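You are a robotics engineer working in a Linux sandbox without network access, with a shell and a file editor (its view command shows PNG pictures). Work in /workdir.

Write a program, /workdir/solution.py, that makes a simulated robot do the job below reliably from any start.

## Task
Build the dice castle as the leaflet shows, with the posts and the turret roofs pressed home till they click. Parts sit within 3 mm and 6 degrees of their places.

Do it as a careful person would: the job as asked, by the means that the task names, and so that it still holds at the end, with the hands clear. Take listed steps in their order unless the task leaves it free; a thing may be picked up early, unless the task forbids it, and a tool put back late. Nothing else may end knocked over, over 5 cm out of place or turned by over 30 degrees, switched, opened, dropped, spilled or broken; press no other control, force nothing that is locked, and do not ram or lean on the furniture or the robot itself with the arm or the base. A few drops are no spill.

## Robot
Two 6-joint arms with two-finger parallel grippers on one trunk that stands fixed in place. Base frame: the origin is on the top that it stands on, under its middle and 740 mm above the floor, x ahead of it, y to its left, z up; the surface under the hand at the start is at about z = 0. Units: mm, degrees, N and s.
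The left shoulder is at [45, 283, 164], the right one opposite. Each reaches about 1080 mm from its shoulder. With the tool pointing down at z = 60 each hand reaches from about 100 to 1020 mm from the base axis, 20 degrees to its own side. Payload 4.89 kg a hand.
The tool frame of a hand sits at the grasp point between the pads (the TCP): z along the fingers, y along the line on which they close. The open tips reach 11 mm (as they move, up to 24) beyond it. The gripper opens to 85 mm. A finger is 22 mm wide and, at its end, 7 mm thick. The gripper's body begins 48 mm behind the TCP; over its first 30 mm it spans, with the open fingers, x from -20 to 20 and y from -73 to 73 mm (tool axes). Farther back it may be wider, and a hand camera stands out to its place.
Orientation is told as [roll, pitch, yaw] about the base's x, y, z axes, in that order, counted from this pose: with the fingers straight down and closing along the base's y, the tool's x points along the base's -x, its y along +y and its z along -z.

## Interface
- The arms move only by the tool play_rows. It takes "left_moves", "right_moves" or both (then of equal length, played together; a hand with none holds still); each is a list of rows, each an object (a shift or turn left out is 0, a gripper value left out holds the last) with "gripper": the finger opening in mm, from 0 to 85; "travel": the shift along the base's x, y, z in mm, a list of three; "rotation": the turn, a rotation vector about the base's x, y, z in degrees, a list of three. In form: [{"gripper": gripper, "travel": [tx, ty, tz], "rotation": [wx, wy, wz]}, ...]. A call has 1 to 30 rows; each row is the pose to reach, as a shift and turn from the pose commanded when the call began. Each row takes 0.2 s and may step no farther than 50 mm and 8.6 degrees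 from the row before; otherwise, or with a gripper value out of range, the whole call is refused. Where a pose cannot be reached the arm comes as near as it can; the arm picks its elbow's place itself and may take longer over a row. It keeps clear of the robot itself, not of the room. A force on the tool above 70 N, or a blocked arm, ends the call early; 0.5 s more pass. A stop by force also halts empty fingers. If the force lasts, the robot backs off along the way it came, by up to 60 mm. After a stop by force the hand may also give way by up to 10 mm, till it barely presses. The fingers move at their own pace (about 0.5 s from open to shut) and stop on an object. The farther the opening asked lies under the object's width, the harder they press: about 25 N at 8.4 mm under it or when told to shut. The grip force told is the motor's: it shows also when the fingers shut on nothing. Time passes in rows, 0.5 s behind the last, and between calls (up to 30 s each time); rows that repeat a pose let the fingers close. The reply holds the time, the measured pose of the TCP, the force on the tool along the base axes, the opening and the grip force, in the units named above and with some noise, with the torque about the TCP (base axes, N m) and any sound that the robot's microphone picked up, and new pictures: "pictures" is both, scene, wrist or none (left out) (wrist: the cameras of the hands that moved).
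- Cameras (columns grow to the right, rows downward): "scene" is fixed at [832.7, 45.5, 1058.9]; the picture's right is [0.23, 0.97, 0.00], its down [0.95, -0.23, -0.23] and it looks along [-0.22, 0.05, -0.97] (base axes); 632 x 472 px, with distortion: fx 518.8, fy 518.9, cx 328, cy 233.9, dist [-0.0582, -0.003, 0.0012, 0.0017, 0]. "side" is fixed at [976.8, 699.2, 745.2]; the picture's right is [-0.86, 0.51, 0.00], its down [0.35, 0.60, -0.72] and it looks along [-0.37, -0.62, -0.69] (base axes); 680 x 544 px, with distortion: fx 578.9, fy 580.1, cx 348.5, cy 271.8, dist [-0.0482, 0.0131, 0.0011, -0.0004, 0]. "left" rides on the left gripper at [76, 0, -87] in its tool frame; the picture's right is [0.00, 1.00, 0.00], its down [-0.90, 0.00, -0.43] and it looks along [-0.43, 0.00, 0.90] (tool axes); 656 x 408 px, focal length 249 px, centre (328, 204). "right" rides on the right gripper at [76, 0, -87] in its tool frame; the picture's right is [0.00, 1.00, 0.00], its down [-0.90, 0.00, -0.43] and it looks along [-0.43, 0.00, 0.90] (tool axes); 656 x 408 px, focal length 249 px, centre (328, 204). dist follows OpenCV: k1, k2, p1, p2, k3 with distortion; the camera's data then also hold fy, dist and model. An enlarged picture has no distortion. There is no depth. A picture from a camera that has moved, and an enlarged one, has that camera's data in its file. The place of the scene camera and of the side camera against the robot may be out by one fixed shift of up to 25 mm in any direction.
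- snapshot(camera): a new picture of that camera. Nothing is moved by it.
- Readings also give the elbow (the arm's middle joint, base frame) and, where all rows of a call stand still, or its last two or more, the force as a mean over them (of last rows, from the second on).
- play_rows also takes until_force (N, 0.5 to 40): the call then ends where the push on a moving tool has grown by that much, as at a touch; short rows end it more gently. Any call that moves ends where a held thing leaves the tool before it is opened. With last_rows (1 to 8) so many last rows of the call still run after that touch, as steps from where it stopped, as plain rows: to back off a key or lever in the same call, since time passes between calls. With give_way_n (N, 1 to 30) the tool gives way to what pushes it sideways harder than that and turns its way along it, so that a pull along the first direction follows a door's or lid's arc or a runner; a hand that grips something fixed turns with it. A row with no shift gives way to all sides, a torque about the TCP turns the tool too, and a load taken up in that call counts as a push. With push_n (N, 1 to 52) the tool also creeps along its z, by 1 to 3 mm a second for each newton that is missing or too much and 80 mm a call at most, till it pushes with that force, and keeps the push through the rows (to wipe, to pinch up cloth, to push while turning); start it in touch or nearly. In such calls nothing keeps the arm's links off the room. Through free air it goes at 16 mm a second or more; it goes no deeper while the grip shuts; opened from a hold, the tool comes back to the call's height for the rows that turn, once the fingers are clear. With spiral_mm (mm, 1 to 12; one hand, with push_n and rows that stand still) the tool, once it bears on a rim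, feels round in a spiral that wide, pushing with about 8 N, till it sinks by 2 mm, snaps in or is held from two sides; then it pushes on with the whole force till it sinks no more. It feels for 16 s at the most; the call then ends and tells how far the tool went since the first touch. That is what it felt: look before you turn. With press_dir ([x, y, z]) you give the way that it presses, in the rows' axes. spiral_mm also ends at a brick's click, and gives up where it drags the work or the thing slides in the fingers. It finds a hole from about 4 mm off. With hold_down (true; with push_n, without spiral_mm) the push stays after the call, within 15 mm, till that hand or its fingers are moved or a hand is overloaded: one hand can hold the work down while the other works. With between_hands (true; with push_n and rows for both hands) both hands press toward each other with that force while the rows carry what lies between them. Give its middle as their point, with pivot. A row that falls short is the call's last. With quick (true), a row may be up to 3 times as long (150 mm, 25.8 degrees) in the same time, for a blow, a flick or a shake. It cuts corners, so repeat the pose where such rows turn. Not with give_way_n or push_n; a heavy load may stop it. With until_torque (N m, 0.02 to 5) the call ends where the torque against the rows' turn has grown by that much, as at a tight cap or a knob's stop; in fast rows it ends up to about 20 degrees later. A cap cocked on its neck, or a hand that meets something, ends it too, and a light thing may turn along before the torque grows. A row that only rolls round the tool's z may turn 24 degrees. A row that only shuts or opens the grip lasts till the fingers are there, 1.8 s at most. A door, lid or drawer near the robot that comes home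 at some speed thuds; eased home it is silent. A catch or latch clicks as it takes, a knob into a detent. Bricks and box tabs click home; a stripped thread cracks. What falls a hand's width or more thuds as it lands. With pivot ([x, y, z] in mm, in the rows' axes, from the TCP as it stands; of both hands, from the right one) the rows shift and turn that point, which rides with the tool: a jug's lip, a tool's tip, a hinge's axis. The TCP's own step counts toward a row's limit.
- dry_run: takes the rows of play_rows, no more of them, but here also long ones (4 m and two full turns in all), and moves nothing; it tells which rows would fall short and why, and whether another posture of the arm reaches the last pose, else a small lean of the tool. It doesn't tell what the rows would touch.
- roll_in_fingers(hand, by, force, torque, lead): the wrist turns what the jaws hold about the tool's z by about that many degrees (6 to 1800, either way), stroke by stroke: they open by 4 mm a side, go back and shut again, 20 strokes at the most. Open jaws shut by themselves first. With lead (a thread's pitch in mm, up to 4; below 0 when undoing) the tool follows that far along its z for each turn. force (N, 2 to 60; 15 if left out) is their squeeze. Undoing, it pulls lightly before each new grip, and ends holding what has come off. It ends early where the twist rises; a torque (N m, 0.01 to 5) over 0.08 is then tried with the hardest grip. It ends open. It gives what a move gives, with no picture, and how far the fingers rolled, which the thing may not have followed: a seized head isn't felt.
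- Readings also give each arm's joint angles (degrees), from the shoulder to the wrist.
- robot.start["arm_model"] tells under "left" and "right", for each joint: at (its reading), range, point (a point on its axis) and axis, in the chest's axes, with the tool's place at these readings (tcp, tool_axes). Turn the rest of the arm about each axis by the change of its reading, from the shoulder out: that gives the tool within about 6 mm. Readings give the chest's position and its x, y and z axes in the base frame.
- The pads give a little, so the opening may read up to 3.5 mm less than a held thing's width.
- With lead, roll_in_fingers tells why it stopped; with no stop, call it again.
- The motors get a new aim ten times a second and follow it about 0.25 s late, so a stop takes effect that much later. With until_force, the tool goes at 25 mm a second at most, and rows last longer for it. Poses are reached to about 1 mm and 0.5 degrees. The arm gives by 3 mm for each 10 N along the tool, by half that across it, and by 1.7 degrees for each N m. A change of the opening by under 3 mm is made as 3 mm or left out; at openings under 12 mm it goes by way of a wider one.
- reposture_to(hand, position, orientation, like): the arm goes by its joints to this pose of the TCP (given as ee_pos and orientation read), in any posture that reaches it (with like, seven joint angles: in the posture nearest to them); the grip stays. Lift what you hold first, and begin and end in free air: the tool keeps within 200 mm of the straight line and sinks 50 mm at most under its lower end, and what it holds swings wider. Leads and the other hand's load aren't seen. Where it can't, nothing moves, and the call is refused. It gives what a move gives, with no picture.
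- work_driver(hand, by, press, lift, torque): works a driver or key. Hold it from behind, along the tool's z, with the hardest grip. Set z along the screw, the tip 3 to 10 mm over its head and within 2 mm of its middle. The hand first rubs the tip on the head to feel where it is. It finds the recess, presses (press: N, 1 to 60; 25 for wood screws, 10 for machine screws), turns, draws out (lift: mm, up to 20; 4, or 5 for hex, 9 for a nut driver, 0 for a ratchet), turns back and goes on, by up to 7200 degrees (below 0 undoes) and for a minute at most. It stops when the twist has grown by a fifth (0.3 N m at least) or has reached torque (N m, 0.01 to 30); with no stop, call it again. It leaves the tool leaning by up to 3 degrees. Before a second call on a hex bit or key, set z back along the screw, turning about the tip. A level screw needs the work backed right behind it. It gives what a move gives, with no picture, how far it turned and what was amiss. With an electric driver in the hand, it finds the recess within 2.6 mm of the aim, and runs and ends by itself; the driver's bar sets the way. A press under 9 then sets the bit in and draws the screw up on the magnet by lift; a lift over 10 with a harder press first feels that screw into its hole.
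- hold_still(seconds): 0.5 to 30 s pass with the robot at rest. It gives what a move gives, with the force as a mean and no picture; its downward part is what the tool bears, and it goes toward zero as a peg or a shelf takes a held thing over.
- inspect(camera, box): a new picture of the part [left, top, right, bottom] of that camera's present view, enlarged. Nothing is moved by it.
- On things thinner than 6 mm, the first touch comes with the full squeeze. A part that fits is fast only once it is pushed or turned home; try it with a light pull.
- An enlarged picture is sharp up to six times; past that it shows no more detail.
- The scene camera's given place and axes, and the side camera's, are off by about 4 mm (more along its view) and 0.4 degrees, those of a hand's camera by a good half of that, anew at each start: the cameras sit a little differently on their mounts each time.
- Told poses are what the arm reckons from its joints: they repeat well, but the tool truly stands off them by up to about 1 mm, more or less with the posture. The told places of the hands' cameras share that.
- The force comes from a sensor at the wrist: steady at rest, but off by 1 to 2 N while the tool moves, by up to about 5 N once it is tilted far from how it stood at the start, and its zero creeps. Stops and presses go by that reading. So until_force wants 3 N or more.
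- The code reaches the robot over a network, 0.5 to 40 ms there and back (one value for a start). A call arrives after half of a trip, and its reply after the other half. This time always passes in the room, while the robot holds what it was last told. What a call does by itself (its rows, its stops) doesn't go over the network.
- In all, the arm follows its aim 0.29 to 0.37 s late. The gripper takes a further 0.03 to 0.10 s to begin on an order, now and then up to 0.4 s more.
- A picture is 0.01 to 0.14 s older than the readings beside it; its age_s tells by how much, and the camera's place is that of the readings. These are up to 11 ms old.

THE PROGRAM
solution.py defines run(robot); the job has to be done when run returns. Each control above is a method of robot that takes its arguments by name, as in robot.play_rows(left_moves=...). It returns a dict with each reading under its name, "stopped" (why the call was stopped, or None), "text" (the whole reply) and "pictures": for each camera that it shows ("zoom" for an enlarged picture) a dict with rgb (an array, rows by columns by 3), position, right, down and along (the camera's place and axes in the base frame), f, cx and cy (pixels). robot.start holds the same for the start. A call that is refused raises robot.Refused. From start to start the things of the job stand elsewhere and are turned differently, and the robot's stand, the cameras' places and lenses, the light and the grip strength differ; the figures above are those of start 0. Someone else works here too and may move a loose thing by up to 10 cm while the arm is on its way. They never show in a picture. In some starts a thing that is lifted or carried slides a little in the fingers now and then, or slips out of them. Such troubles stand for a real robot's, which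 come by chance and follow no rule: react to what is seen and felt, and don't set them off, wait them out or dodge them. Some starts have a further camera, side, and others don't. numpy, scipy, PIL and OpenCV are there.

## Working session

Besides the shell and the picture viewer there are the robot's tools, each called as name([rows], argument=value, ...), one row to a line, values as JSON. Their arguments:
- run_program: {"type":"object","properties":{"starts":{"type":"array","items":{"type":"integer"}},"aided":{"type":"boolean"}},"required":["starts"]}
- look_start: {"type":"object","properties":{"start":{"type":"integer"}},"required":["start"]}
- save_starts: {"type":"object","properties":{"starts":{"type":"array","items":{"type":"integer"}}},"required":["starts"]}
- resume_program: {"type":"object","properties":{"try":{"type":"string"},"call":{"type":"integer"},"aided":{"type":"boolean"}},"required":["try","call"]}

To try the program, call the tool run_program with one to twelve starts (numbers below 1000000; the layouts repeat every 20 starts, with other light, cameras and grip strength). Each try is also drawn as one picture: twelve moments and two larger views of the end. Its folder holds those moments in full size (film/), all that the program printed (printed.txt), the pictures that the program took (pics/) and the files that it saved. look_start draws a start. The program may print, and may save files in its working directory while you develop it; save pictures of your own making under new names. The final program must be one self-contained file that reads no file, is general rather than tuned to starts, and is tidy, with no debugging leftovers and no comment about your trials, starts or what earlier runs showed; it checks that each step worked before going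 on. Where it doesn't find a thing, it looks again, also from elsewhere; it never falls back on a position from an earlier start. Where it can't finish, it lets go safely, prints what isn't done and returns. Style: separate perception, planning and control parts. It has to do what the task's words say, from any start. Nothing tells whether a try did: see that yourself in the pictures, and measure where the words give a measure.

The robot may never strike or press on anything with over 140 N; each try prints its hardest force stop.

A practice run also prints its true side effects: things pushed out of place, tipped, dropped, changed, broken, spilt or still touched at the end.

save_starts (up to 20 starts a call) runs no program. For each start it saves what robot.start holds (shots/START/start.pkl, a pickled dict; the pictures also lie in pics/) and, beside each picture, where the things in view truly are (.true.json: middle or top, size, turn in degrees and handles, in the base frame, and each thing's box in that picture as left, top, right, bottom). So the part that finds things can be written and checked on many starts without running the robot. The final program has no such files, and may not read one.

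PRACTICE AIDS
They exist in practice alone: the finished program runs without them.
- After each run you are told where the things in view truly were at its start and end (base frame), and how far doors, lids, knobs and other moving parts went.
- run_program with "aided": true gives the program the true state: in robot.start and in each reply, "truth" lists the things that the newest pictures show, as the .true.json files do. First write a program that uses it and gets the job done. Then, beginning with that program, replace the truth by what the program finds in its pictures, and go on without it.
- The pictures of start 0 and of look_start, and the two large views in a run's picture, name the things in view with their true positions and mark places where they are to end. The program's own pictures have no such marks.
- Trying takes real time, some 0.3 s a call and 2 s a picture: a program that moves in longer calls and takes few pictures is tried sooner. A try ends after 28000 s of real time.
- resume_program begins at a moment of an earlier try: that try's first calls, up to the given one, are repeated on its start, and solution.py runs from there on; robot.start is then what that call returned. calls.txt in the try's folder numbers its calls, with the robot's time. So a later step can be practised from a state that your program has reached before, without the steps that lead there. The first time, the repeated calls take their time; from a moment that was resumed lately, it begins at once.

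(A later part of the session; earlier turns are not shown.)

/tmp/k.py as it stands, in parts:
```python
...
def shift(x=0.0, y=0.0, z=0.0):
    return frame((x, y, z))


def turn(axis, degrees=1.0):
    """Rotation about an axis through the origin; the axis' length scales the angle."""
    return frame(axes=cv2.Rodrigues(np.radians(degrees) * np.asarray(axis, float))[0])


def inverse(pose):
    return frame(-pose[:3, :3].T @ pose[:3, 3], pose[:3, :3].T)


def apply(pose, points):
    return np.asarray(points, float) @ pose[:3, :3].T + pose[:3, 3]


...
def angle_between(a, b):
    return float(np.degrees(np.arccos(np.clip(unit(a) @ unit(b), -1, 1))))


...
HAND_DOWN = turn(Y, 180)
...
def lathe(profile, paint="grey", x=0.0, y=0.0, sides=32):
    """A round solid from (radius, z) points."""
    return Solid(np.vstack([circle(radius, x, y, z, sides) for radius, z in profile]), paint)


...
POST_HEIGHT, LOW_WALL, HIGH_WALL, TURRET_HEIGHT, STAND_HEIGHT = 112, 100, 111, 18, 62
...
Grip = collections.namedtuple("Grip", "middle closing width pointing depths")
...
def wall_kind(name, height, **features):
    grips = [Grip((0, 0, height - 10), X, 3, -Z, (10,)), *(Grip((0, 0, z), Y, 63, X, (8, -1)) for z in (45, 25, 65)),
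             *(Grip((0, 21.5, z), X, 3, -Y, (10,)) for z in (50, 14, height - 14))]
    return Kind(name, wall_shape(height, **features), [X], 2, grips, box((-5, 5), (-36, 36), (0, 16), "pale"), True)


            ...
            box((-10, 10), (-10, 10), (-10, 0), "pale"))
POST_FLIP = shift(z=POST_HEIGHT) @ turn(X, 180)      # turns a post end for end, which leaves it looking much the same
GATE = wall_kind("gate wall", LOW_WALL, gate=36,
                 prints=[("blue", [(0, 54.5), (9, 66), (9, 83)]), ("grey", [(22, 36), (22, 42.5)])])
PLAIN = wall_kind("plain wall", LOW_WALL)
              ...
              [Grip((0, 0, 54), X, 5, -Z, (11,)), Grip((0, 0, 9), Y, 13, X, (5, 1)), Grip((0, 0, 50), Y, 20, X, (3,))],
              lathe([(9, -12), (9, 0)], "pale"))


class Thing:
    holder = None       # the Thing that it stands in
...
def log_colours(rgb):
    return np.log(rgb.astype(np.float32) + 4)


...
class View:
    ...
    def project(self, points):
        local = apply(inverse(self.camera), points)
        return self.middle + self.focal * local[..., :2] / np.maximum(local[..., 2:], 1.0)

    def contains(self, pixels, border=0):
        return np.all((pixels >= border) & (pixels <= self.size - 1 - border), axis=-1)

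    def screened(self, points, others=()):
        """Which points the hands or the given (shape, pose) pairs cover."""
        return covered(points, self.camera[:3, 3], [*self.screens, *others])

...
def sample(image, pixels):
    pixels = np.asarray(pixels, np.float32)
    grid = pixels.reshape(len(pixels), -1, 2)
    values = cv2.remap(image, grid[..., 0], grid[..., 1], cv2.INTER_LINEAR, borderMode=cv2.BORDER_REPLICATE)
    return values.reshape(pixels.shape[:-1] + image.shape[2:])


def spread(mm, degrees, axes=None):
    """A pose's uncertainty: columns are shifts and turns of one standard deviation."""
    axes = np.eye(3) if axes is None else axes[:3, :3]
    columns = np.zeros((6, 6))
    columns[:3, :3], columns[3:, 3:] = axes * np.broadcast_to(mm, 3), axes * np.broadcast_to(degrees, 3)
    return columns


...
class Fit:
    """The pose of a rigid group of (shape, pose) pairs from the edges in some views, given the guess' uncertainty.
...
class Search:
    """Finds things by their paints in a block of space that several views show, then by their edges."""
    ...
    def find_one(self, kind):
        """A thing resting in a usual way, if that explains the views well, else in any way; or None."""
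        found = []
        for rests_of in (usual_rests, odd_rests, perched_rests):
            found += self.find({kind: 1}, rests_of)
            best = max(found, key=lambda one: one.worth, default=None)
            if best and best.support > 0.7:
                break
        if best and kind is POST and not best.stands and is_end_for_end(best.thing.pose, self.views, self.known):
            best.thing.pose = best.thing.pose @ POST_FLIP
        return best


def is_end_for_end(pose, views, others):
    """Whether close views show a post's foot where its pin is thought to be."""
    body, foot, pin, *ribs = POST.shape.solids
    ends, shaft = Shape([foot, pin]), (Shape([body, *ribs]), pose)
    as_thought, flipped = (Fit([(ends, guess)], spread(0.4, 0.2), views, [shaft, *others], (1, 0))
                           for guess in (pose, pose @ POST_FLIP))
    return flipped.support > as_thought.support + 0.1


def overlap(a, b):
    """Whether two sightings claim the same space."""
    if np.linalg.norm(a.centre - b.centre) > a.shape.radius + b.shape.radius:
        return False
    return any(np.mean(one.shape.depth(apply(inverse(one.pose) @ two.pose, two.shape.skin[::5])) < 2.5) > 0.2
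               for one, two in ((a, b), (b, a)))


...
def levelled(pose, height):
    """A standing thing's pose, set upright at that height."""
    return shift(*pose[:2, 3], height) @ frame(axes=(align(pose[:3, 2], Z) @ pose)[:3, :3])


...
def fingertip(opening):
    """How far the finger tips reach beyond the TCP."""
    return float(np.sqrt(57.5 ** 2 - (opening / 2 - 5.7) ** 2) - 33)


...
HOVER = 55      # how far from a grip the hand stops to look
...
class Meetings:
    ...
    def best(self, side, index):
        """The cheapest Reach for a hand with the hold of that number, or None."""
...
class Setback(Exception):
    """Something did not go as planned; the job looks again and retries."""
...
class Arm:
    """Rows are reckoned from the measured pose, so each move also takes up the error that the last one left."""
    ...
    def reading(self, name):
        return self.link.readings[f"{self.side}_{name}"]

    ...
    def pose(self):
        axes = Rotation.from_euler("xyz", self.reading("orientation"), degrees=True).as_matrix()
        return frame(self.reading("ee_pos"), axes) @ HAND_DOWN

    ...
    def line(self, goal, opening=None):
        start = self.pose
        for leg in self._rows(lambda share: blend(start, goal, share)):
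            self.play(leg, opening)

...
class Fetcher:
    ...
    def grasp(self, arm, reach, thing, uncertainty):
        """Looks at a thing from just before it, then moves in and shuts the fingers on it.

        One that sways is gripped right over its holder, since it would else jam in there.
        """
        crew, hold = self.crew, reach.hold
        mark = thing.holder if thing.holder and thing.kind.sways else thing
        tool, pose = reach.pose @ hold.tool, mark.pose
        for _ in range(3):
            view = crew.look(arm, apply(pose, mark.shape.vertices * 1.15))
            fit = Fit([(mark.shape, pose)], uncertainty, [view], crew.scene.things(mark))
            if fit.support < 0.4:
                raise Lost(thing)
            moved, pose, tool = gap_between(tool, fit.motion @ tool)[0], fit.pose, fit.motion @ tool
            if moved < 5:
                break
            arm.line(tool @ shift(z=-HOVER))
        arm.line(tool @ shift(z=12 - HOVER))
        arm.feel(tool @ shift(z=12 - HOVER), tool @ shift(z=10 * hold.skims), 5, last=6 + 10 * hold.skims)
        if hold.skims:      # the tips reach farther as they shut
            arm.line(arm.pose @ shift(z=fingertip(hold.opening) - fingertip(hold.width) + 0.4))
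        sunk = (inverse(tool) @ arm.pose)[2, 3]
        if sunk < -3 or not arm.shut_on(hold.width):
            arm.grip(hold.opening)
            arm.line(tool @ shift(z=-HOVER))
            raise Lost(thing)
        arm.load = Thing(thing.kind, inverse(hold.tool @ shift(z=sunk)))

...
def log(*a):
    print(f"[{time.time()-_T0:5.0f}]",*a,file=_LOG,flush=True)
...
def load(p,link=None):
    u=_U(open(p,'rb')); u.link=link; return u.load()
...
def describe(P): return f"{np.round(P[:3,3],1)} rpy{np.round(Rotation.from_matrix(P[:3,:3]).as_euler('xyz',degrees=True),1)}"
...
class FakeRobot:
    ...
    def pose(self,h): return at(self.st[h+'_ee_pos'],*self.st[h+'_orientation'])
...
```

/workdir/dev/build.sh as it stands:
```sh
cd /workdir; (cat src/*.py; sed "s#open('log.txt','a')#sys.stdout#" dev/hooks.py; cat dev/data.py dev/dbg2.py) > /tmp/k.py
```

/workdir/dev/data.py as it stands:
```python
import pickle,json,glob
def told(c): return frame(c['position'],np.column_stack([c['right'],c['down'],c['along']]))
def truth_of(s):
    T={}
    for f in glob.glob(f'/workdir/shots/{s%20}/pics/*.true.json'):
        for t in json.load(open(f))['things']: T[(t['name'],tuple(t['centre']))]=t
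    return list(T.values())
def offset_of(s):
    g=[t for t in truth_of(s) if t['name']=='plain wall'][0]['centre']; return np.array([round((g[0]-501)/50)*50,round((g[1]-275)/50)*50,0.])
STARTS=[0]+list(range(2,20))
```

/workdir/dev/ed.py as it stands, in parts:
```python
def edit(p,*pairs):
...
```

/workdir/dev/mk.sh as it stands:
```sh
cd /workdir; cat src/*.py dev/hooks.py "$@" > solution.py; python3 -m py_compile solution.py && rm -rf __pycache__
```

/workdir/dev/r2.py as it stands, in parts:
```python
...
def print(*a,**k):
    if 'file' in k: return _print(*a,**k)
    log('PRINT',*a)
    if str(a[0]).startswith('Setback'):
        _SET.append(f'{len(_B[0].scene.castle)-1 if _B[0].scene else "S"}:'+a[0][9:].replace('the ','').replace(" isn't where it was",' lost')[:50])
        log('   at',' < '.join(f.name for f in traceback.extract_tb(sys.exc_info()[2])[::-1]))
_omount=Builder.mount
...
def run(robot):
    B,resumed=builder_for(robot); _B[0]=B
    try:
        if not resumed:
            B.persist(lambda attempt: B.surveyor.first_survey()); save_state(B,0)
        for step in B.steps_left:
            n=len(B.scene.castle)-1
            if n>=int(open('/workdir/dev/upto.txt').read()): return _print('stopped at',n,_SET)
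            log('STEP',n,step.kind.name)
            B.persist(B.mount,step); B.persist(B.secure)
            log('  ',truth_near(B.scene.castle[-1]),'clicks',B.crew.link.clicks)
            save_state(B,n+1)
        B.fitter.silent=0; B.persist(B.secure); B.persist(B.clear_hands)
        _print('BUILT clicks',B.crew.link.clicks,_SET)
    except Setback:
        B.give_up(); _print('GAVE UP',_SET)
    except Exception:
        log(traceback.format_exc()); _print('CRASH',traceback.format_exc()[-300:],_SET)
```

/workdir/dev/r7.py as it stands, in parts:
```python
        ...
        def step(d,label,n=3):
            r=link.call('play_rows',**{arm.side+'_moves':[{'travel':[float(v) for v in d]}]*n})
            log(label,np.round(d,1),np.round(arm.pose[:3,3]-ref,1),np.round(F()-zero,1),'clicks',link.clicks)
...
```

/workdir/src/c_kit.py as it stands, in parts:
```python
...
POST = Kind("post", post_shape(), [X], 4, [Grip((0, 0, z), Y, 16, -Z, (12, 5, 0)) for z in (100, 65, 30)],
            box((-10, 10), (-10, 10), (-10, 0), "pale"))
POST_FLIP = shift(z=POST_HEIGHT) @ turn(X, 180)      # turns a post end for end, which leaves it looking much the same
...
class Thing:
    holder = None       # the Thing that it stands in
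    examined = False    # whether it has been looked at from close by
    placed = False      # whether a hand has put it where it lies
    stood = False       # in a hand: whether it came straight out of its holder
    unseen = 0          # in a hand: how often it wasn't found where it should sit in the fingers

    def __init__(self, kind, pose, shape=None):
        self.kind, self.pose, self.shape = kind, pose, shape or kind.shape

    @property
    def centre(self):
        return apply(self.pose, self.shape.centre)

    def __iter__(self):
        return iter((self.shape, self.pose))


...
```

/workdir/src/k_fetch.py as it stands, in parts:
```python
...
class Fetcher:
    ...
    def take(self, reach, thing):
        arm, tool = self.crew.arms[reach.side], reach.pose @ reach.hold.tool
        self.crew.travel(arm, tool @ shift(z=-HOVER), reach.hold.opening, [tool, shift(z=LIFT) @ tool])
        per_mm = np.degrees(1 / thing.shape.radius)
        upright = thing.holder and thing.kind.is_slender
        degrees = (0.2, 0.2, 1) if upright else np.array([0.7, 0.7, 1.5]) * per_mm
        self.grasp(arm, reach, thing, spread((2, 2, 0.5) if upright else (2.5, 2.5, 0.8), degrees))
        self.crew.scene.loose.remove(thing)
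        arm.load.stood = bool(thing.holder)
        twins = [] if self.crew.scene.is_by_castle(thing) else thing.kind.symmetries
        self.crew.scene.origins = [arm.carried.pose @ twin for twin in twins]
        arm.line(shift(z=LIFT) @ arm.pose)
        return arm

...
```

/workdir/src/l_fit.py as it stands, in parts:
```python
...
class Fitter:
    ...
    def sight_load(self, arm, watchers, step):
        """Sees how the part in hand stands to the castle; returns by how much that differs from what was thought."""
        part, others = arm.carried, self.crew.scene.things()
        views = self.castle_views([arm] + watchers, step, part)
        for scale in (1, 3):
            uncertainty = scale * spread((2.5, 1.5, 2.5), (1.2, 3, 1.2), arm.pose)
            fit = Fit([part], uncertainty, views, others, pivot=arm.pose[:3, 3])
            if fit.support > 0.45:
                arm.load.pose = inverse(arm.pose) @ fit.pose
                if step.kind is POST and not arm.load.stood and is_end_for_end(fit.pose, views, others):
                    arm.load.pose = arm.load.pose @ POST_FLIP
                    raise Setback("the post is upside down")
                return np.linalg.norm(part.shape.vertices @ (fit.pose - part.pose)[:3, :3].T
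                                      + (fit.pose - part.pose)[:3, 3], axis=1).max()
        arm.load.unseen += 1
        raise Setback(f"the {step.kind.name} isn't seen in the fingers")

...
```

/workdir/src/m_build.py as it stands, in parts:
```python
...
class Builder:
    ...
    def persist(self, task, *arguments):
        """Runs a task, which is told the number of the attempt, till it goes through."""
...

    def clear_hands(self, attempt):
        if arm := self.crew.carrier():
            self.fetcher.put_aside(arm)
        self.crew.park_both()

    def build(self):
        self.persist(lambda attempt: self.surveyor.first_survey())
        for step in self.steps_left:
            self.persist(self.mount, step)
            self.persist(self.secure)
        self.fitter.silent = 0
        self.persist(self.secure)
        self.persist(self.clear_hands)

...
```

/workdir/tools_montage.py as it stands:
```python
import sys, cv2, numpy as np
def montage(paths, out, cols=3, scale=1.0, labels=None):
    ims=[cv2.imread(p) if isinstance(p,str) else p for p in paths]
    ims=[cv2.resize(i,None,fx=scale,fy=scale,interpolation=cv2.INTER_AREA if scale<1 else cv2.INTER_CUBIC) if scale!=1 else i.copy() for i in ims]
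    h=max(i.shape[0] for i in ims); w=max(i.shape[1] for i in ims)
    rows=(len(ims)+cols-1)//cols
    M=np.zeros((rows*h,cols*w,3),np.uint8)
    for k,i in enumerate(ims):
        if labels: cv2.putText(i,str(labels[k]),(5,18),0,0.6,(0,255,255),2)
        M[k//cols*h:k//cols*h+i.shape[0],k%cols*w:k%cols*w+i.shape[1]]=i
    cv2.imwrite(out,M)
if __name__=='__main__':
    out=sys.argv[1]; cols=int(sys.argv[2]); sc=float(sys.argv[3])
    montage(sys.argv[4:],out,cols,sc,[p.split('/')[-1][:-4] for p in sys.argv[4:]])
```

```bash
cd /workdir; grep -E "^ *(50[89]|51[0-3]|53[1-6])[ :.]" runs/044_start99/calls.txt | cut -c1-260; ls runs/044_start99; 
```

```text
508 1097.3 s play_rows
509 1102.0 s play_rows
510 1103.2 s play_rows
511 1104.4 s play_rows
512 1106.1 s play_rows
513 1107.5 s play_rows
531 1156.0 s play_rows
532 1160.9 s play_rows
533 1162.2 s play_rows
534 1163.4 s play_rows
535 1165.0 s play_rows
536 1166.4 s play_rows
calls.txt
film
film.png
fit009.jpg
fit012.jpg
fit021.jpg
fit024.jpg
fit035.jpg
log.txt
pics
printed.txt
search001.pkl
search002.pkl
search003.pkl
search004.pkl
search005.pkl
search006.pkl
search007.pkl
search008.pkl
search010.pkl
search011.pkl
search013.pkl
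search014.pkl
search015.pkl
search016.pkl
search017.pkl
search018.pkl
search019.pkl
search020.pkl
search022.pkl
search023.pkl
search025.pkl
search026.pkl
search027.pkl
search028.pkl
search029.pkl
search030.pkl
search031.pkl
search032.pkl
search033.pkl
search034.pkl
search036.pkl
search037.pkl
search038.pkl
search039.pkl
search040.pkl
search041.pkl
search042.pkl
search043.pkl
solution.py
state_5a1.pkl
state_5a10.pkl
state_5a11.pkl
state_5a12.pkl
state_5a13.pkl
state_5a14.pkl
state_5a15.pkl
state_5a16.pkl
state_5a17.pkl
state_5a18.pkl
state_5a19.pkl
state_5a2.pkl
state_5a3.pkl
state_5a4.pkl
state_5a5.pkl
state_5a6.pkl
state_5a7.pkl
state_5a8.pkl
state_5a9.pkl
```

```bash
cd /workdir; python3 - <<'E'
import cv2,numpy as np
ims=[cv2.imread(f'runs/042_start99/fit{n:03d}.jpg') for n in (78,79,109)]
cv2.imwrite('/tmp/a.png',np.vstack(ims))
E
```

```text
(no output)
```

View /tmp/a.png

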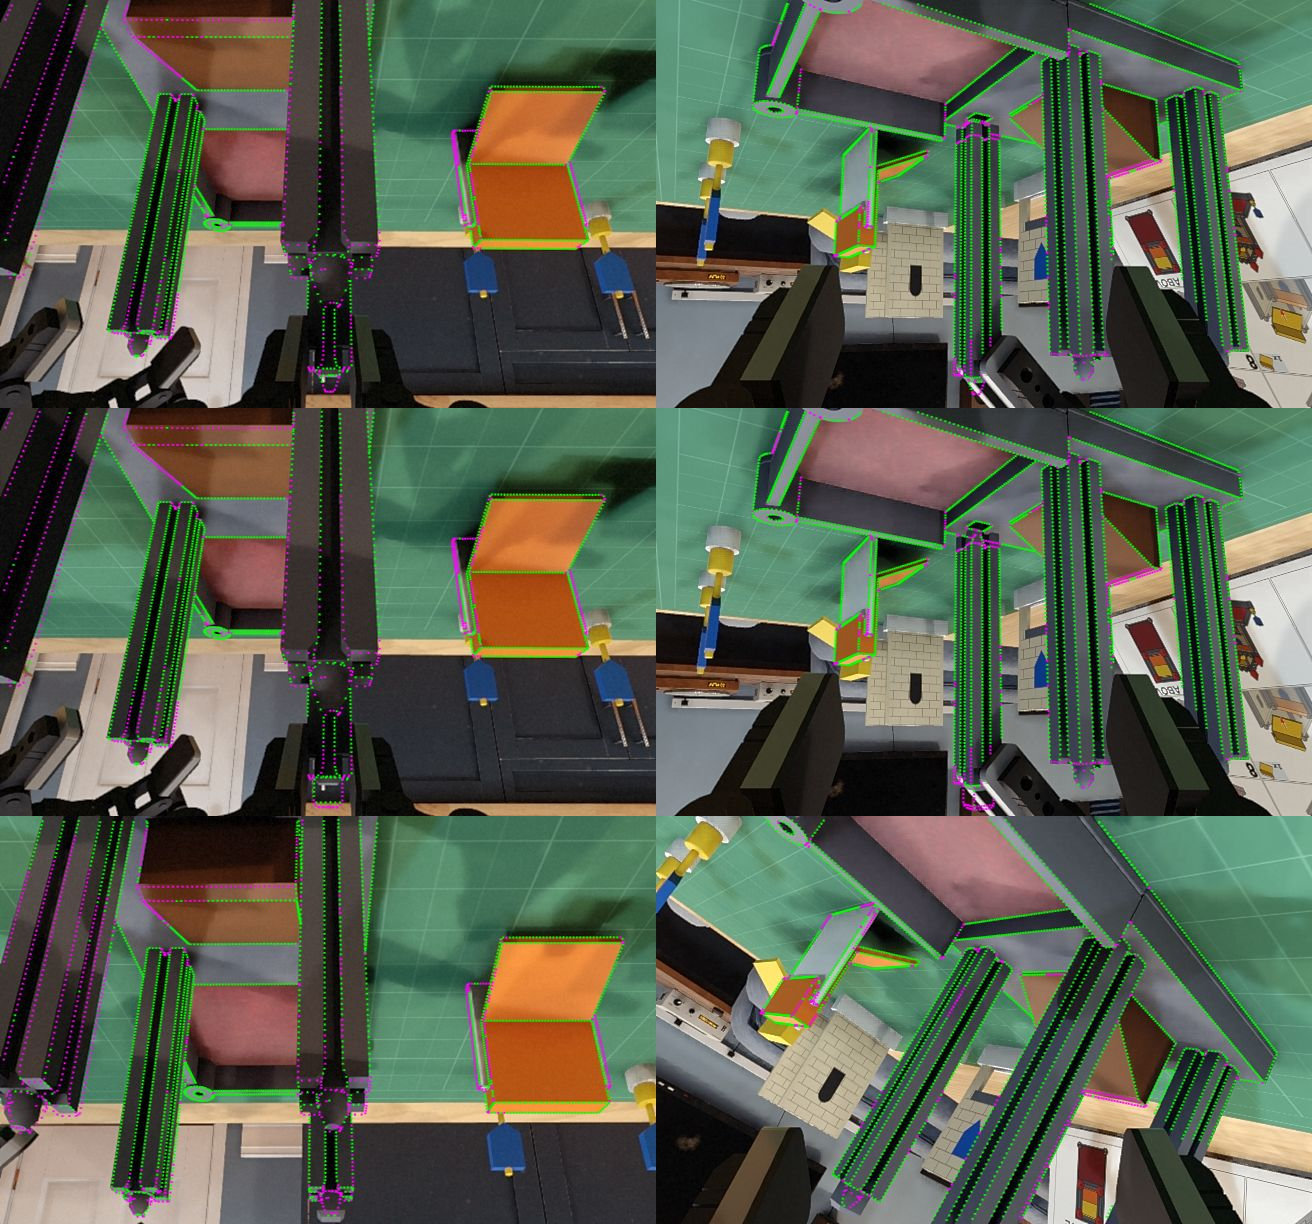

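```bash
cd /workdir; sed -n '/STEP 4/,/STEP 5/p' runs/042_start99/log.txt | grep -E "PRINT|plan |search |DROP|genexpr|STATE" | grep -v saved | head -16| cut -c1-200; echo; grep -l "upside down" runs/*/log.txt runs/*/printed.txt; grep -B3 "upside down" runs/0[34]*/log.txt | cut -c1-150 | head -30; echo; grep -h "search post" runs/039*/log.txt runs/04[0-2]*/log.txt | sed -E 's/.*post ([0-9]) views.* tilt ([0-9]+) s([0-9.]+) truth-model (\[.*\]) tilt ([0-9]+).*/\1 \2 \5 \3/' | awk '{printf "%s:%s/%s ",$1,$2,$3}'
```

```text
[  436]    fit68 <genexpr> ? v3 sup0.34 d[ 0.4 -0.4 -1.  -0.2  0.1 -0.2] sd[0.2 0.2 0.2 0.2 0.2 0.2]
[  436]    fit69 <genexpr> ? v3 sup0.15 d[ 0.8  0.5  0.1  0.  -0.  -0.1] sd[0.2 0.2 0.3 0.2 0.2 0.1]
[  437]   search post 3 views -> [567.3  18.9  16.3] rpy[ -55.3   81.9 -178.4] tilt 85 s0.74 truth-model [ 4.4  6.2 -0.7] tilt 95 turn None (1s)
[  437]   plan post [567.3  18.9  16.3] rpy[ -55.3   81.9 -178.4] truth-model [ 4.4  6.2 -0.7] tilt 95 turn None 2.4 l41w16>l45
[  456]    fit74 <genexpr> ? v2 sup0.44 d[ 0.6  0.3  0.1  0.1 -0.1  0. ] sd[0.2 0.3 0.1 0.2 0.2 0.2]
[  456]    fit75 <genexpr> ? v2 sup0.27 d[ 0.2 -0.   0.1  0.   0.   0. ] sd[0.3 0.3 0.1 0.2 0.2 0.2]
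[  459]    fit78 <genexpr> ? v2 sup0.39 d[ 0.6  0.4 -0.2  0.1 -0.1  0. ] sd[0.2 0.2 0.2 0.2 0.2 0.2]
[  460]    fit79 <genexpr> ? v2 sup0.27 d[-0.1 -0.2  0.4  0.1 -0.1 -0. ] sd[0.3 0.2 0.1 0.2 0.2 0.2]
[  465]    fit82 <genexpr> ? v2 sup0.40 d[ 0.7  0.2  0.1  0.2 -0.2  0. ] sd[0.2 0.2 0.1 0.2 0.2 0.2]
[  465]    fit83 <genexpr> ? v2 sup0.32 d[-0.  -0.1 -1.   0.  -0.  -0. ] sd[0.3 0.2 0.1 0.2 0.2 0.2]
[  473]    fit86 <genexpr> ? v2 sup0.31 d[-0.2  0.1  0.1 -0.   0.   0. ] sd[0.4 0.3 0.1 0.2 0.2 0.2]
[  473]    fit87 <genexpr> ? v2 sup0.16 d[ 0.1 -0.1  0.1  0.   0.   0. ] sd[0.4 0.4 0.1 0.2 0.2 0.2]
[  476]    fit90 <genexpr> ? v2 sup0.21 d[-0.1  0.   0.2  0.  -0.   0. ] sd[0.4 0.3 0.1 0.2 0.2 0.2]
[  476]    fit91 <genexpr> ? v2 sup0.19 d[ 0.1 -0.1 -0.2  0.  -0.   0. ] sd[0.3 0.3 0.1 0.2 0.2 0.2]
[  483]    fit94 <genexpr> ? v2 sup0.24 d[-0.  -0.3  0.1  0.1  0.   0. ] sd[0.4 0.3 0.1 0.2 0.2 0.2]
[  483]    fit95 <genexpr> ? v2 sup0.19 d[ 0.1 -0.3 -0.3  0.1 -0.   0. ] sd[0.3 0.2 0.1 0.2 0.2 0.2]

runs/037_start75/printed.txt

3:0/0 3:0/0 3:0/0 3:0/0 3:0/0 3:0/0 3:0/0 3:0/0 3:90/90 3:74/90 3:90/90 3:90/90 3:90/90 3:0/0 3:90/90 3:90/90 3:90/90 3:90/90 3:90/90 3:90/90 3:0/0 3:75/75 3:75/75 3:88/87 3:86/87 3:87/87 3:87/87 3:87/87 3:87/87 3:87/87 3:87/87 3:0/0 3:90/90 3:0/0 3:90/90 3:90/90 3:90/90 [:1232]/search 8:90/90 3:90/90 3:0/0 3:90/90 3:90/90 3:86/79 3:79/79 3:95/95 3:85/95 
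```

```bash
cd /workdir; cat > /tmp/e.py <<'E'
exec(open('/workdir/dev/ed.py').read())
edit('l_fit.py',
("""                if step.kind is POST and not arm.load.stood and is_end_for_end(fit.pose, views, others):
                    arm.load.pose = arm.load.pose @ POST_FLIP
                    raise Setback("the post is upside down")
""",""))
edit('k_fetch.py',("        arm.load.stood = bool(thing.holder)\n",""))
edit('c_kit.py',("    stood = False       # in a hand: whether it came straight out of its holder\n",""))
edit('m_build.py',
('''    def clear_hands(self, attempt):
''','''    def fit(self, step):
        """Does one step. A post that won't click has gone in end for end, and is taken out again and turned."""
        scene, silent = self.scene, self.fitter.silent
        for turns_left in (2, 1, 0):
            self.persist(self.mount, step)
            self.persist(self.secure)
            if step.kind is not POST or self.fitter.silent <= silent or not turns_left:
                return
            print("Setback: the post doesn't click")
            self.fitter.silent = silent
            scene.loose.append(Thing(POST, scene.castle.pop().pose @ POST_FLIP))
            scene.loose[-1].examined = True

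    def clear_hands(self, attempt):
'''),
("""            self.persist(self.mount, step)
            self.persist(self.secure)
        self.fitter.silent = 0
""","""            self.fit(step)
        self.fitter.silent = 0
"""))
E
python3 /tmp/e.py; sed -i 's/B.persist(B.mount,step); B.persist(B.secure)/B.fit(step)/' dev/r2.py
cat >> dev/r2.py <<'E'
_ogrip=Arm.grip
def _grip(self,opening):
    w=_ogrip(self,opening); log(f'    grip {opening:.0f} -> {w} F{self.reading("wrist_force")} z{self.pose[2,3]:.1f} gf{self.reading("gripper_force")}'); return w
Arm.grip=_grip
E
sed -i "s/log('   at',' < '.join(f.name for f in traceback.extract_tb(sys.exc_info()\[2\])\[::-1\]))/log('   at',' < '.join(f.name for f in traceback.extract_tb(sys.exc_info()[2])[::-1]) if sys.exc_info()[2] else '')/" dev/r2.py
sh dev/mk.sh dev/trace.py dev/r2.py; grep STATE runs/044_start99/log.txt | head -5; grep -n "STATE 4" runs/042_start99/log.txt; sed -n '/STEP 4/,/STEP 5/p' runs/042_start99/log.txt | grep -E "STATE|DROP" 
```

```text
[  406] STATE 5a1 call 445 t 914.8
[  432] STATE 5a2 call 459 t 952.3
[  461] STATE 5a3 call 475 t 996.7
[  489] STATE 5a4 call 490 t 1039.4
[  528] STATE 5a5 call 513 t 1107.5
170:[  423] STATE 4 call 242 t 535.2
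[  619] STATE 5 call 420 t 859.3
```

```bash
cd /workdir; echo /workdir/runs/042_start99/state_4.pkl > dev/resume.txt; echo 5 > dev/upto.txt
```

```text
(no output)
```

resume_program(try="042_start99", call=242, aided=true)

```text
start 99: the program ran to its end; ended at 904 s after 181 calls; force stops 0; side effects: none; picture: runs/045_start99/film.png
truly, at the start (base frame, mm): dice ramp middle [595.0, -181.0, 26.0], turned 57.0 degrees; battlement ring middle [594.0, -67.0, 19.0], turned 0.0 degrees; gate wall middle [501.0, 275.0, 56.0], turned 90.0 degrees; plain wall middle [501.0, 375.0, 56.0], turned 90.0 degrees; window wall middle [530.0, 459.0, 62.0], turned -180.0 degrees; window wall middle [530.0, 519.0, 62.0], turned -180.0 degrees; orange baffle middle [634.0, 275.0, 46.0], turned 90.0 degrees; yellow baffle middle [631.0, 385.0, 58.0], turned 90.0 degrees; banner middle [730.0, 285.0, 44.0], turned 90.0 degrees; banner middle [730.0, 385.0, 44.0], turned 90.0 degrees; corner post middle [500.0, 5.0, 71.0], turned 90.0 degrees; corner post middle [500.0, -60.0, 71.0], turned 90.0 degrees; corner post middle [500.0, -125.0, 71.0], turned 90.0 degrees; corner post middle [500.0, -190.0, 71.0], turned 90.0 degrees; turret roof middle [671.0, -158.0, 14.0], turned 62.0 degrees; turret roof middle [444.0, -102.0, 8.0], turned 52.0 degrees
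truly, at the end (base frame, mm): dice ramp middle [585.0, 135.0, 29.0], turned 90.0 degrees; battlement ring middle [595.0, -68.0, 19.0], turned 0.0 degrees; gate wall middle [502.0, 275.0, 56.0], turned 90.0 degrees; plain wall middle [503.0, 375.0, 56.0], turned 90.0 degrees; window wall middle [530.0, 457.0, 61.0], turned -180.0 degrees; window wall middle [530.0, 517.0, 61.0], turned -180.0 degrees; orange baffle middle [634.0, 275.0, 46.0], turned 90.0 degrees; yellow baffle middle [631.0, 385.0, 58.0], turned 90.0 degrees; banner middle [730.0, 285.0, 44.0], turned 90.0 degrees; banner middle [730.0, 385.0, 44.0], turned 90.0 degrees; corner post middle [548.0, 171.0, 75.0], turned 90.0 degrees; corner post middle [620.0, 171.0, 75.0], turned -179.0 degrees; corner post middle [548.0, 99.0, 75.0], turned -90.0 degrees; corner post middle [620.0, 99.0, 75.0], turned 90.0 degrees; turret roof middle [671.0, -158.0, 14.0], turned 62.0 degrees; turret roof middle [444.0, -102.0, 8.0], turned 54.0 degrees
stopped at 5 ["5:post doesn't click"]
```

```bash
cd /workdir; grep -E "STEP|DROP|PRINT|plan |heard|search |clicks" runs/045_start99/log.txt | grep -v saved | head -30 | cut -c1-170
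```

```text
[  213] STEP 4 post
[  230]   search post 3 views -> [571.   24.7  16. ] rpy[-57.8  81.2 179. ] tilt 85 s0.78 truth-model [ 0.7  0.4 -0.4] tilt 95 turn None (2s)
[  231]   plan post [571.   24.7  16. ] rpy[-57.8  81.2 179. ] truth-model [ 0.7  0.4 -0.4] tilt 95 turn None 2.4 l41w16>l45
[  384] PRINT Setback: the post doesn't click
[  398]   plan post [618.7 170.9 132. ] rpy[180.    0.   -0.2] truth-model [ 2.3 -0.9  0. ] tilt 180 turn None 5.7 l60w16>>r0
[  441]   #418 t899.5 r {} pos[619.1, 170.9, 134.2] F[-1.0, -0.1, 16.5] w15.9 heard: snap 
[  445]    truth-model [1.3 0.1 0. ] tilt 0 turn None clicks 4
```

```bash
cd /workdir; echo /workdir/runs/044_start99/state_5a4.pkl > dev/resume.txt; echo 6 > dev/upto.txt; printf '\nBuilder.ATTEMPTS=4\n' > dev/few.py; sh dev/mk.sh dev/trace.py dev/r2.py dev/few.py; grep -n "def fit\|def shut_on\|def perched_rests" src/*.py
```

```text
src/e_find.py:171:def perched_rests(kind):
src/h_control.py:205:    def shut_on(self, width):
src/m_build.py:80:    def fit(self, step):
```

resume_program(try="044_start99", call=490, aided=true)

```text
start 99: the program ran to its end; ended at 1253 s after 73 calls; force stops 0; side effects: none; picture: runs/046_start99/film.png
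truly, at the start (base frame, mm): dice ramp middle [595.0, -181.0, 26.0], turned 57.0 degrees; battlement ring middle [594.0, -67.0, 19.0], turned 0.0 degrees; gate wall middle [501.0, 275.0, 56.0], turned 90.0 degrees; plain wall middle [501.0, 375.0, 56.0], turned 90.0 degrees; window wall middle [530.0, 459.0, 62.0], turned -180.0 degrees; window wall middle [530.0, 519.0, 62.0], turned -180.0 degrees; orange baffle middle [634.0, 275.0, 46.0], turned 90.0 degrees; yellow baffle middle [631.0, 385.0, 58.0], turned 90.0 degrees; banner middle [730.0, 285.0, 44.0], turned 90.0 degrees; banner middle [730.0, 385.0, 44.0], turned 90.0 degrees; corner post middle [500.0, 5.0, 71.0], turned 90.0 degrees; corner post middle [500.0, -60.0, 71.0], turned 90.0 degrees; corner post middle [500.0, -125.0, 71.0], turned 90.0 degrees; corner post middle [500.0, -190.0, 71.0], turned 90.0 degrees; turret roof middle [671.0, -158.0, 14.0], turned 62.0 degrees; turret roof middle [444.0, -102.0, 8.0], turned 52.0 degrees
truly, at the end (base frame, mm): dice ramp middle [585.0, 135.0, 29.0], turned 90.0 degrees; battlement ring middle [595.0, -68.0, 19.0], turned 0.0 degrees; gate wall middle [503.0, 275.0, 56.0], turned 90.0 degrees; plain wall middle [560.0, 395.0, 8.0], turned 145.0 degrees; window wall middle [530.0, 457.0, 61.0], turned -180.0 degrees; window wall middle [530.0, 517.0, 61.0], turned -180.0 degrees; orange baffle middle [634.0, 275.0, 46.0], turned 90.0 degrees; yellow baffle middle [631.0, 385.0, 58.0], turned 90.0 degrees; banner middle [730.0, 285.0, 44.0], turned 90.0 degrees; banner middle [730.0, 385.0, 44.0], turned 90.0 degrees; corner post middle [548.0, 171.0, 75.0], turned 90.0 degrees; corner post middle [620.0, 171.0, 77.0], turned 90.0 degrees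; corner post middle [548.0, 99.0, 75.0], turned -90.0 degrees; corner post middle [620.0, 99.0, 75.0], turned 90.0 degrees; turret roof middle [671.0, -158.0, 14.0], turned 62.0 degrees; turret roof middle [444.0, -102.0, 8.0], turned 55.0 degrees
GAVE UP ['5:plain wall lost', '5:plain wall lost', '5:plain wall lost', '5:plain wall lost']
```

```bash
cd /workdir; grep -E "PRINT|plan |grip |TOUCH|grasp" runs/046_start99/log.txt | grep -v saved | head -30 | cut -c1-190; ls runs/046_start99/*.jpg; cp $(ls runs/046_start99/*.jpg | head -1) /tmp/a.jpg
```

```text
[   87]   plan plain wall [531.  354.6   9. ] rpy[23.9 89.9 79. ] truth-model [ 0.4 -0.6 -1.1] tilt 90 turn None NONE
[   87] PRINT Setback: the plain wall isn't where it was
[  118]   plan plain wall [587.8 437.1   9.4] rpy[ 95.6  88.6 -29.3] truth-model [ 0.8 -1.1 -1.3] tilt 90 turn None 8.8 l1w63>>r0
[  122]    fit3 grasp plain wall v1 sup0.70 d[ 0.5 -0.3  0.1  0.6  0.6  0.1] sd[0.1 0.1 0.3 0.2 0.4 0.1]
[  125]   #525 t1142.8 l {'until_force': 5} pos[549.3, 386.8, 21.7] F[-0.5, 1.1, 1.9] w77.1 stopped in row 15 (left hand): TOUCH 
[  127]     grip 54 -> 54.8 F[-1.2, 0.9, 10.7] z29.0 gf2.5
[  128]     grip 77 -> 77.1 F[0.5, 0.1, 0.2] z29.3 gf0.1
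[  128] PRINT Setback: the plain wall isn't where it was
[  128]    at grasp < take < fetch < mount < _mount < persist
[  155]   plan plain wall [531.2 354.    9. ] rpy[ 93.5  89.4 148.6] truth-model [ 0.3 -0.  -1. ] tilt 90 turn None NONE
[  155] PRINT Setback: the plain wall isn't where it was
[  181]   plan plain wall [530.8 354.3   8.9] rpy[108.   89.8 163. ] truth-model [ 0.5 -0.3 -0.8] tilt 90 turn None NONE
[  182] PRINT Setback: the plain wall isn't where it was
[  182] PRINT Not done: plain wall, gate wall, window wall, window wall, orange baffle, yellow baffle, ring, roof, roof, roof, roof, banner, banner
runs/046_start99/fit003.jpg
```

View /tmp/a.jpg

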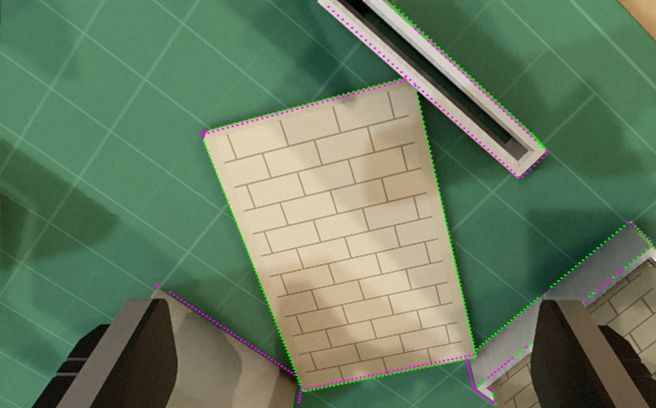

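```bash
cd /workdir; sh dev/build.sh; cat > /tmp/w1.py <<'E'
exec(open('/tmp/k.py').read())
import glob
def rect(view,pose,k=4):
    y,z=np.meshgrid(np.arange(-36,36,1/k),np.arange(104,-4,-1/k))
    side=np.sign(apply(inverse(pose),view.camera[:3,3])[0])
    P=apply(pose,np.dstack([y*0+1.5*side,y,z]))
    return sample(np.float32(view.rgb),view.project(P)).astype(np.uint8)[...,::-1]
ims=[]
for f in sorted(glob.glob('runs/044_start99/search*.pkl'))[1:8:2]:
    V,lo,hi,cell,known,mat,wanted,T=load(f)
    s=Search(V,mat,lo,hi,known,cell).find_one(PLAIN); print(describe(s.thing.pose))
    ims+=[rect(v,s.thing.pose) for v in V]
# standing wall of known orientation
V,lo,hi,cell,known,mat,wanted,T=load('runs/042_start99/search019.pkl')
B=load('runs/042_start99/state_4.pkl',None)[0] if 0 else None
w=[t for t in known if t.kind is PLAIN]
cv2.imwrite('/tmp/a.png',np.vstack([np.hstack(ims[:6]),np.hstack(ims[6:12])]))
E
python3 /tmp/w1.py; grep -E "fit[0-9]+ .*plain wall" runs/036_start74/log.txt | cut -c1-120
```

```text
[530.9 354.2   9.3] rpy[ 99.2  89.5 154.3]
[530.7 354.4   9.3] rpy[-149.3   89.8  -94.1]
[530.7 354.7   8.6] rpy[-99.   89.4 -43.9]
[588.7 436.6   9.4] rpy[-115.    88.7  120.1]
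[  375]    fit41 sight_load plain wall v2 sup0.76 d[ 0.1 -1.7  0.1  0.1 -0.4 -0.1] sd[0.1 0.1 0.1 0.1 0.1 0.2]
[  379]    fit45 sight_load plain wall v2 sup0.80 d[-0.   0.4 -0.  -0.   0.  -0.1] sd[0.1 0.1 0.1 0.1 0.1 0.2]
[  391]    fit49 <lambda> plain wall v2 sup0.73 d[-0.3  1.1 -0.1  0.4 -0.4 -0.4] sd[0.1 1.2 0.1 0.3 0.1 0.2]
```

View /tmp/a.png

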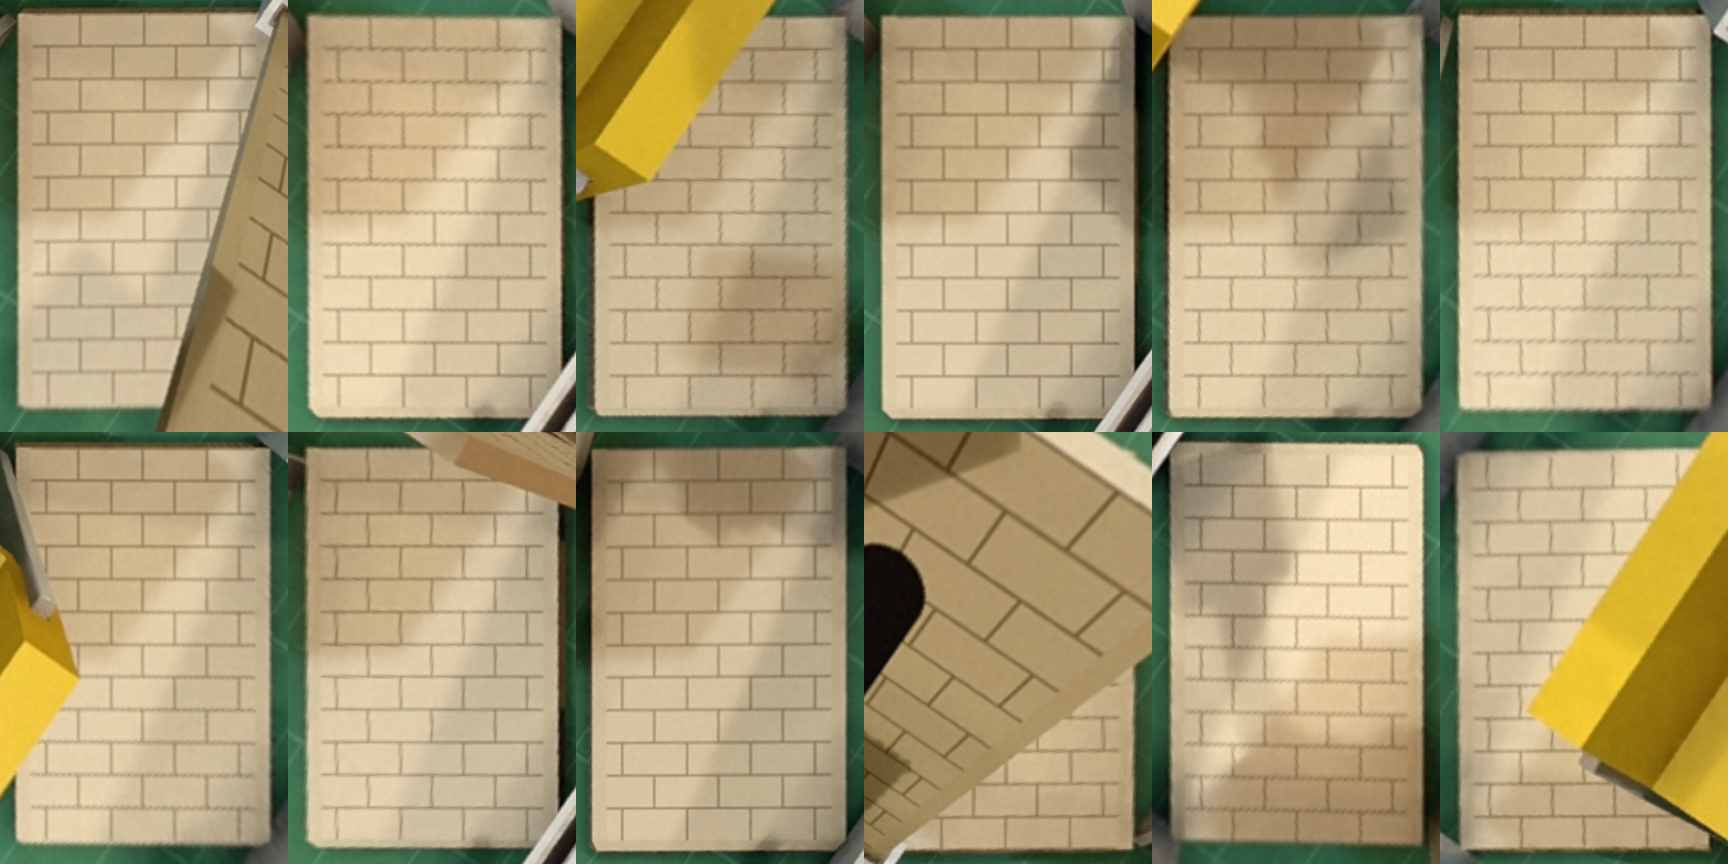

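```bash
cd /workdir; cat > /tmp/e.py <<'E'
exec(open('/workdir/dev/ed.py').read())
edit('c_kit.py',
("""             *(Grip((0, 21.5, z), X, 3, -Y, (10,)) for z in (50, 14, height - 14))]
""","""             *(Grip((0, 21.5, z), X, 3, -Y, (10,)) for z in (50, 14, height - 14)),
             *(Grip((0, 0, z), Y, 63, X, (-1,)) for z in (35, 55, 75))]
"""),
("""POST_FLIP = shift(z=POST_HEIGHT) @ turn(X, 180)      # turns a post end for end, which leaves it looking much the same
""",""),
("""              lathe([(9, -12), (9, 0)], "pale"))
""","""              lathe([(9, -12), (9, 0)], "pale"))
# Turned end for end, these two look much the same.
FLIPS = {POST: shift(z=POST_HEIGHT) @ turn(X, 180), PLAIN: shift(z=LOW_WALL) @ turn(X, 180)}
"""))
edit('e_find.py',
("""        if best and kind is POST and not best.stands and is_end_for_end(best.thing.pose, self.views, self.known):
            best.thing.pose = best.thing.pose @ POST_FLIP
        return best
""","""        if best and kind in FLIPS and not best.stands:
            if (is_post_flipped if kind is POST else is_wall_flipped)(best.thing.pose, self.views, self.known):
                best.thing.pose = best.thing.pose @ FLIPS[kind]
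        return best
"""),
("def is_end_for_end(","def is_post_flipped("),
("(pose, pose @ POST_FLIP))","(pose, pose @ FLIPS[POST]))"),
('''def overlap(a, b):
''','''def is_wall_flipped(pose, views, others):
    """Whether close views show the joints of the plain wall's printed bricks where their middles should be."""
    rows, columns = np.mgrid[:12, -3:4].reshape(2, -1)
    spots, vote = np.column_stack([0 * rows, 7.85 * columns, 6 + 8.17 * rows]), 0
    for view in views:
        face = 1.5 * np.sign(apply(inverse(pose), view.camera[:3, 3])[0]) * X
        strips = apply(pose, spots[:, None] + face + np.linspace(-2, 2, 17)[:, None] * Y)
        shades = sample(log_colours(view.rgb).mean(axis=2), view.project(strips))
        darkness = np.minimum(np.median(shades, axis=1) - shades.min(axis=1), 0.2)
        vote += np.sum((-1.0) ** (rows + columns) * darkness * ~view.screened(strips[:, 8], others))
    return vote > 0


def overlap(a, b):
'''))
edit('j_survey.py',("thing.pose @ POST_FLIP","thing.pose @ FLIPS[POST]"))
edit('m_build.py',("@ POST_FLIP","@ FLIPS[POST]"))
edit('k_fetch.py',
("""        arm.line(tool @ shift(z=12 - HOVER))
""","""        if hold.skims and angle_between(tool[:3, 2], -Z) < 4:       # both tips have to come down to the mat
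            tool = levelled(tool @ HAND_DOWN, tool[2, 3]) @ HAND_DOWN
        arm.line(tool @ shift(z=12 - HOVER))
"""),
("""        if hold.skims:      # the tips reach farther as they shut
            arm.line(arm.pose @ shift(z=fingertip(hold.opening) - fingertip(hold.width) + 0.4))
""","""        if hold.skims:      # the tips reach farther as they shut; half of that is left to keep them down
            arm.line(arm.pose @ shift(z=(fingertip(hold.opening) - fingertip(hold.width)) / 2))
"""))
E
python3 /tmp/e.py; grep -n "HAND_DOWN =" src/*.py; sh dev/build.sh; sed -i 's/    return vote > 0/    return (print("vote",round(vote,1),end=" "),vote > 0)[1]/' /tmp/k.py
cat > /tmp/w2.py <<'E'
exec(open('/tmp/k.py').read())
import glob
for f in sorted(glob.glob('runs/044_start99/search*.pkl'))[:8]:
    V,lo,hi,cell,known,mat,wanted,T=load(f)
    s=Search(V,mat,lo,hi,known,cell).find_one(PLAIN); print(describe(s.thing.pose))
# standing plain walls (true way up known), each view on its own, both faces
for f in ['runs/042_start98/search019.pkl','runs/042_start98/search030.pkl','runs/042_start99/search019.pkl']+sorted(glob.glob('runs/042_start88/search0*.pkl'))[:6]+sorted(glob.glob('runs/039_start86/search0*.pkl'))[:8]:
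    V,lo,hi,cell,known,mat,wanted,T=load(f)
    for w in [t for t in known if t.kind is PLAIN]:
        O=[t for t in known if t is not w]
        for v in V:
            if not v.contains(v.project(apply(w.pose,w.shape.vertices))).all(): continue
            fit=Fit([w],spread(2,3),[v],O)
            if fit.support>0.55:
                print('face',int(np.sign(apply(inverse(w.pose),v.camera[:3,3])[0])),end=' '); is_wall_flipped(fit.pose,[v],O); print(end='| ')
E
python3 /tmp/w2.py
```

```text
src/a_geometry.py:89:HAND_DOWN = turn(Y, 180)
vote -8.8 [530.4 354.2   9.6] rpy[-96.6  89.6 -41.6]
vote -19.2 [530.9 354.2   9.3] rpy[ 99.2  89.5 154.3]
vote 6.7 [531.5 354.5   9.2] rpy[43.1 89.  98.2]
vote -22.1 [530.7 354.4   9.3] rpy[-149.3   89.8  -94.1]
vote 5.2 [531.5 354.2   9.4] rpy[ 55.7  89.1 110.9]
vote -21.5 [530.7 354.7   8.6] rpy[-99.   89.4 -43.9]
vote -7.1 [530.9 354.1   9.3] rpy[-11.4  89.8  43.8]
vote 12.5 [531.5 354.6   8.4] rpy[ 65.   88.7 120.1]Traceback (most recent call last):
  File "/tmp/w2.py", line 8, in <module>
    V,lo,hi,cell,known,mat,wanted,T=load(f)
                                    ~~~~^^^
  File "<string>", line 2748, in load
FileNotFoundError: [Errno 2] No such file or directory: 'runs/042_start98/search019.pkl'
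```

```bash
cd /workdir; python3 - <<'E'
s=open('/tmp/w2.py').read()
a=s.index("for f in sorted(glob.glob('runs/044"); b=s.index("# standing")
s=s[:a]+s[b:]
s=s.replace("['runs/042_start98/search019.pkl','runs/042_start98/search030.pkl','runs/042_start99/search019.pkl']","sorted(glob.glob('runs/042_start98/search0*.pkl'))[:5]+sorted(glob.glob('runs/042_start99/search0*.pkl'))[:5]")
open('/tmp/w2.py','w').write(s)
E
python3 /tmp/w2.py; sh dev/mk.sh dev/trace.py dev/r2.py dev/few.py
```

```text
face 1 vote -0.0 | face -1 vote -0.5 | face 1 vote -0.0 | face -1 vote -0.5 | face 1 vote -0.2 | face 1 vote -0.0 | face 1 vote 0.2 | face -1 vote -0.0 | face 1 vote 0.0 | face 1 vote -0.0 | face -1 vote -0.4 | face 1 vote 0.2 | 
```

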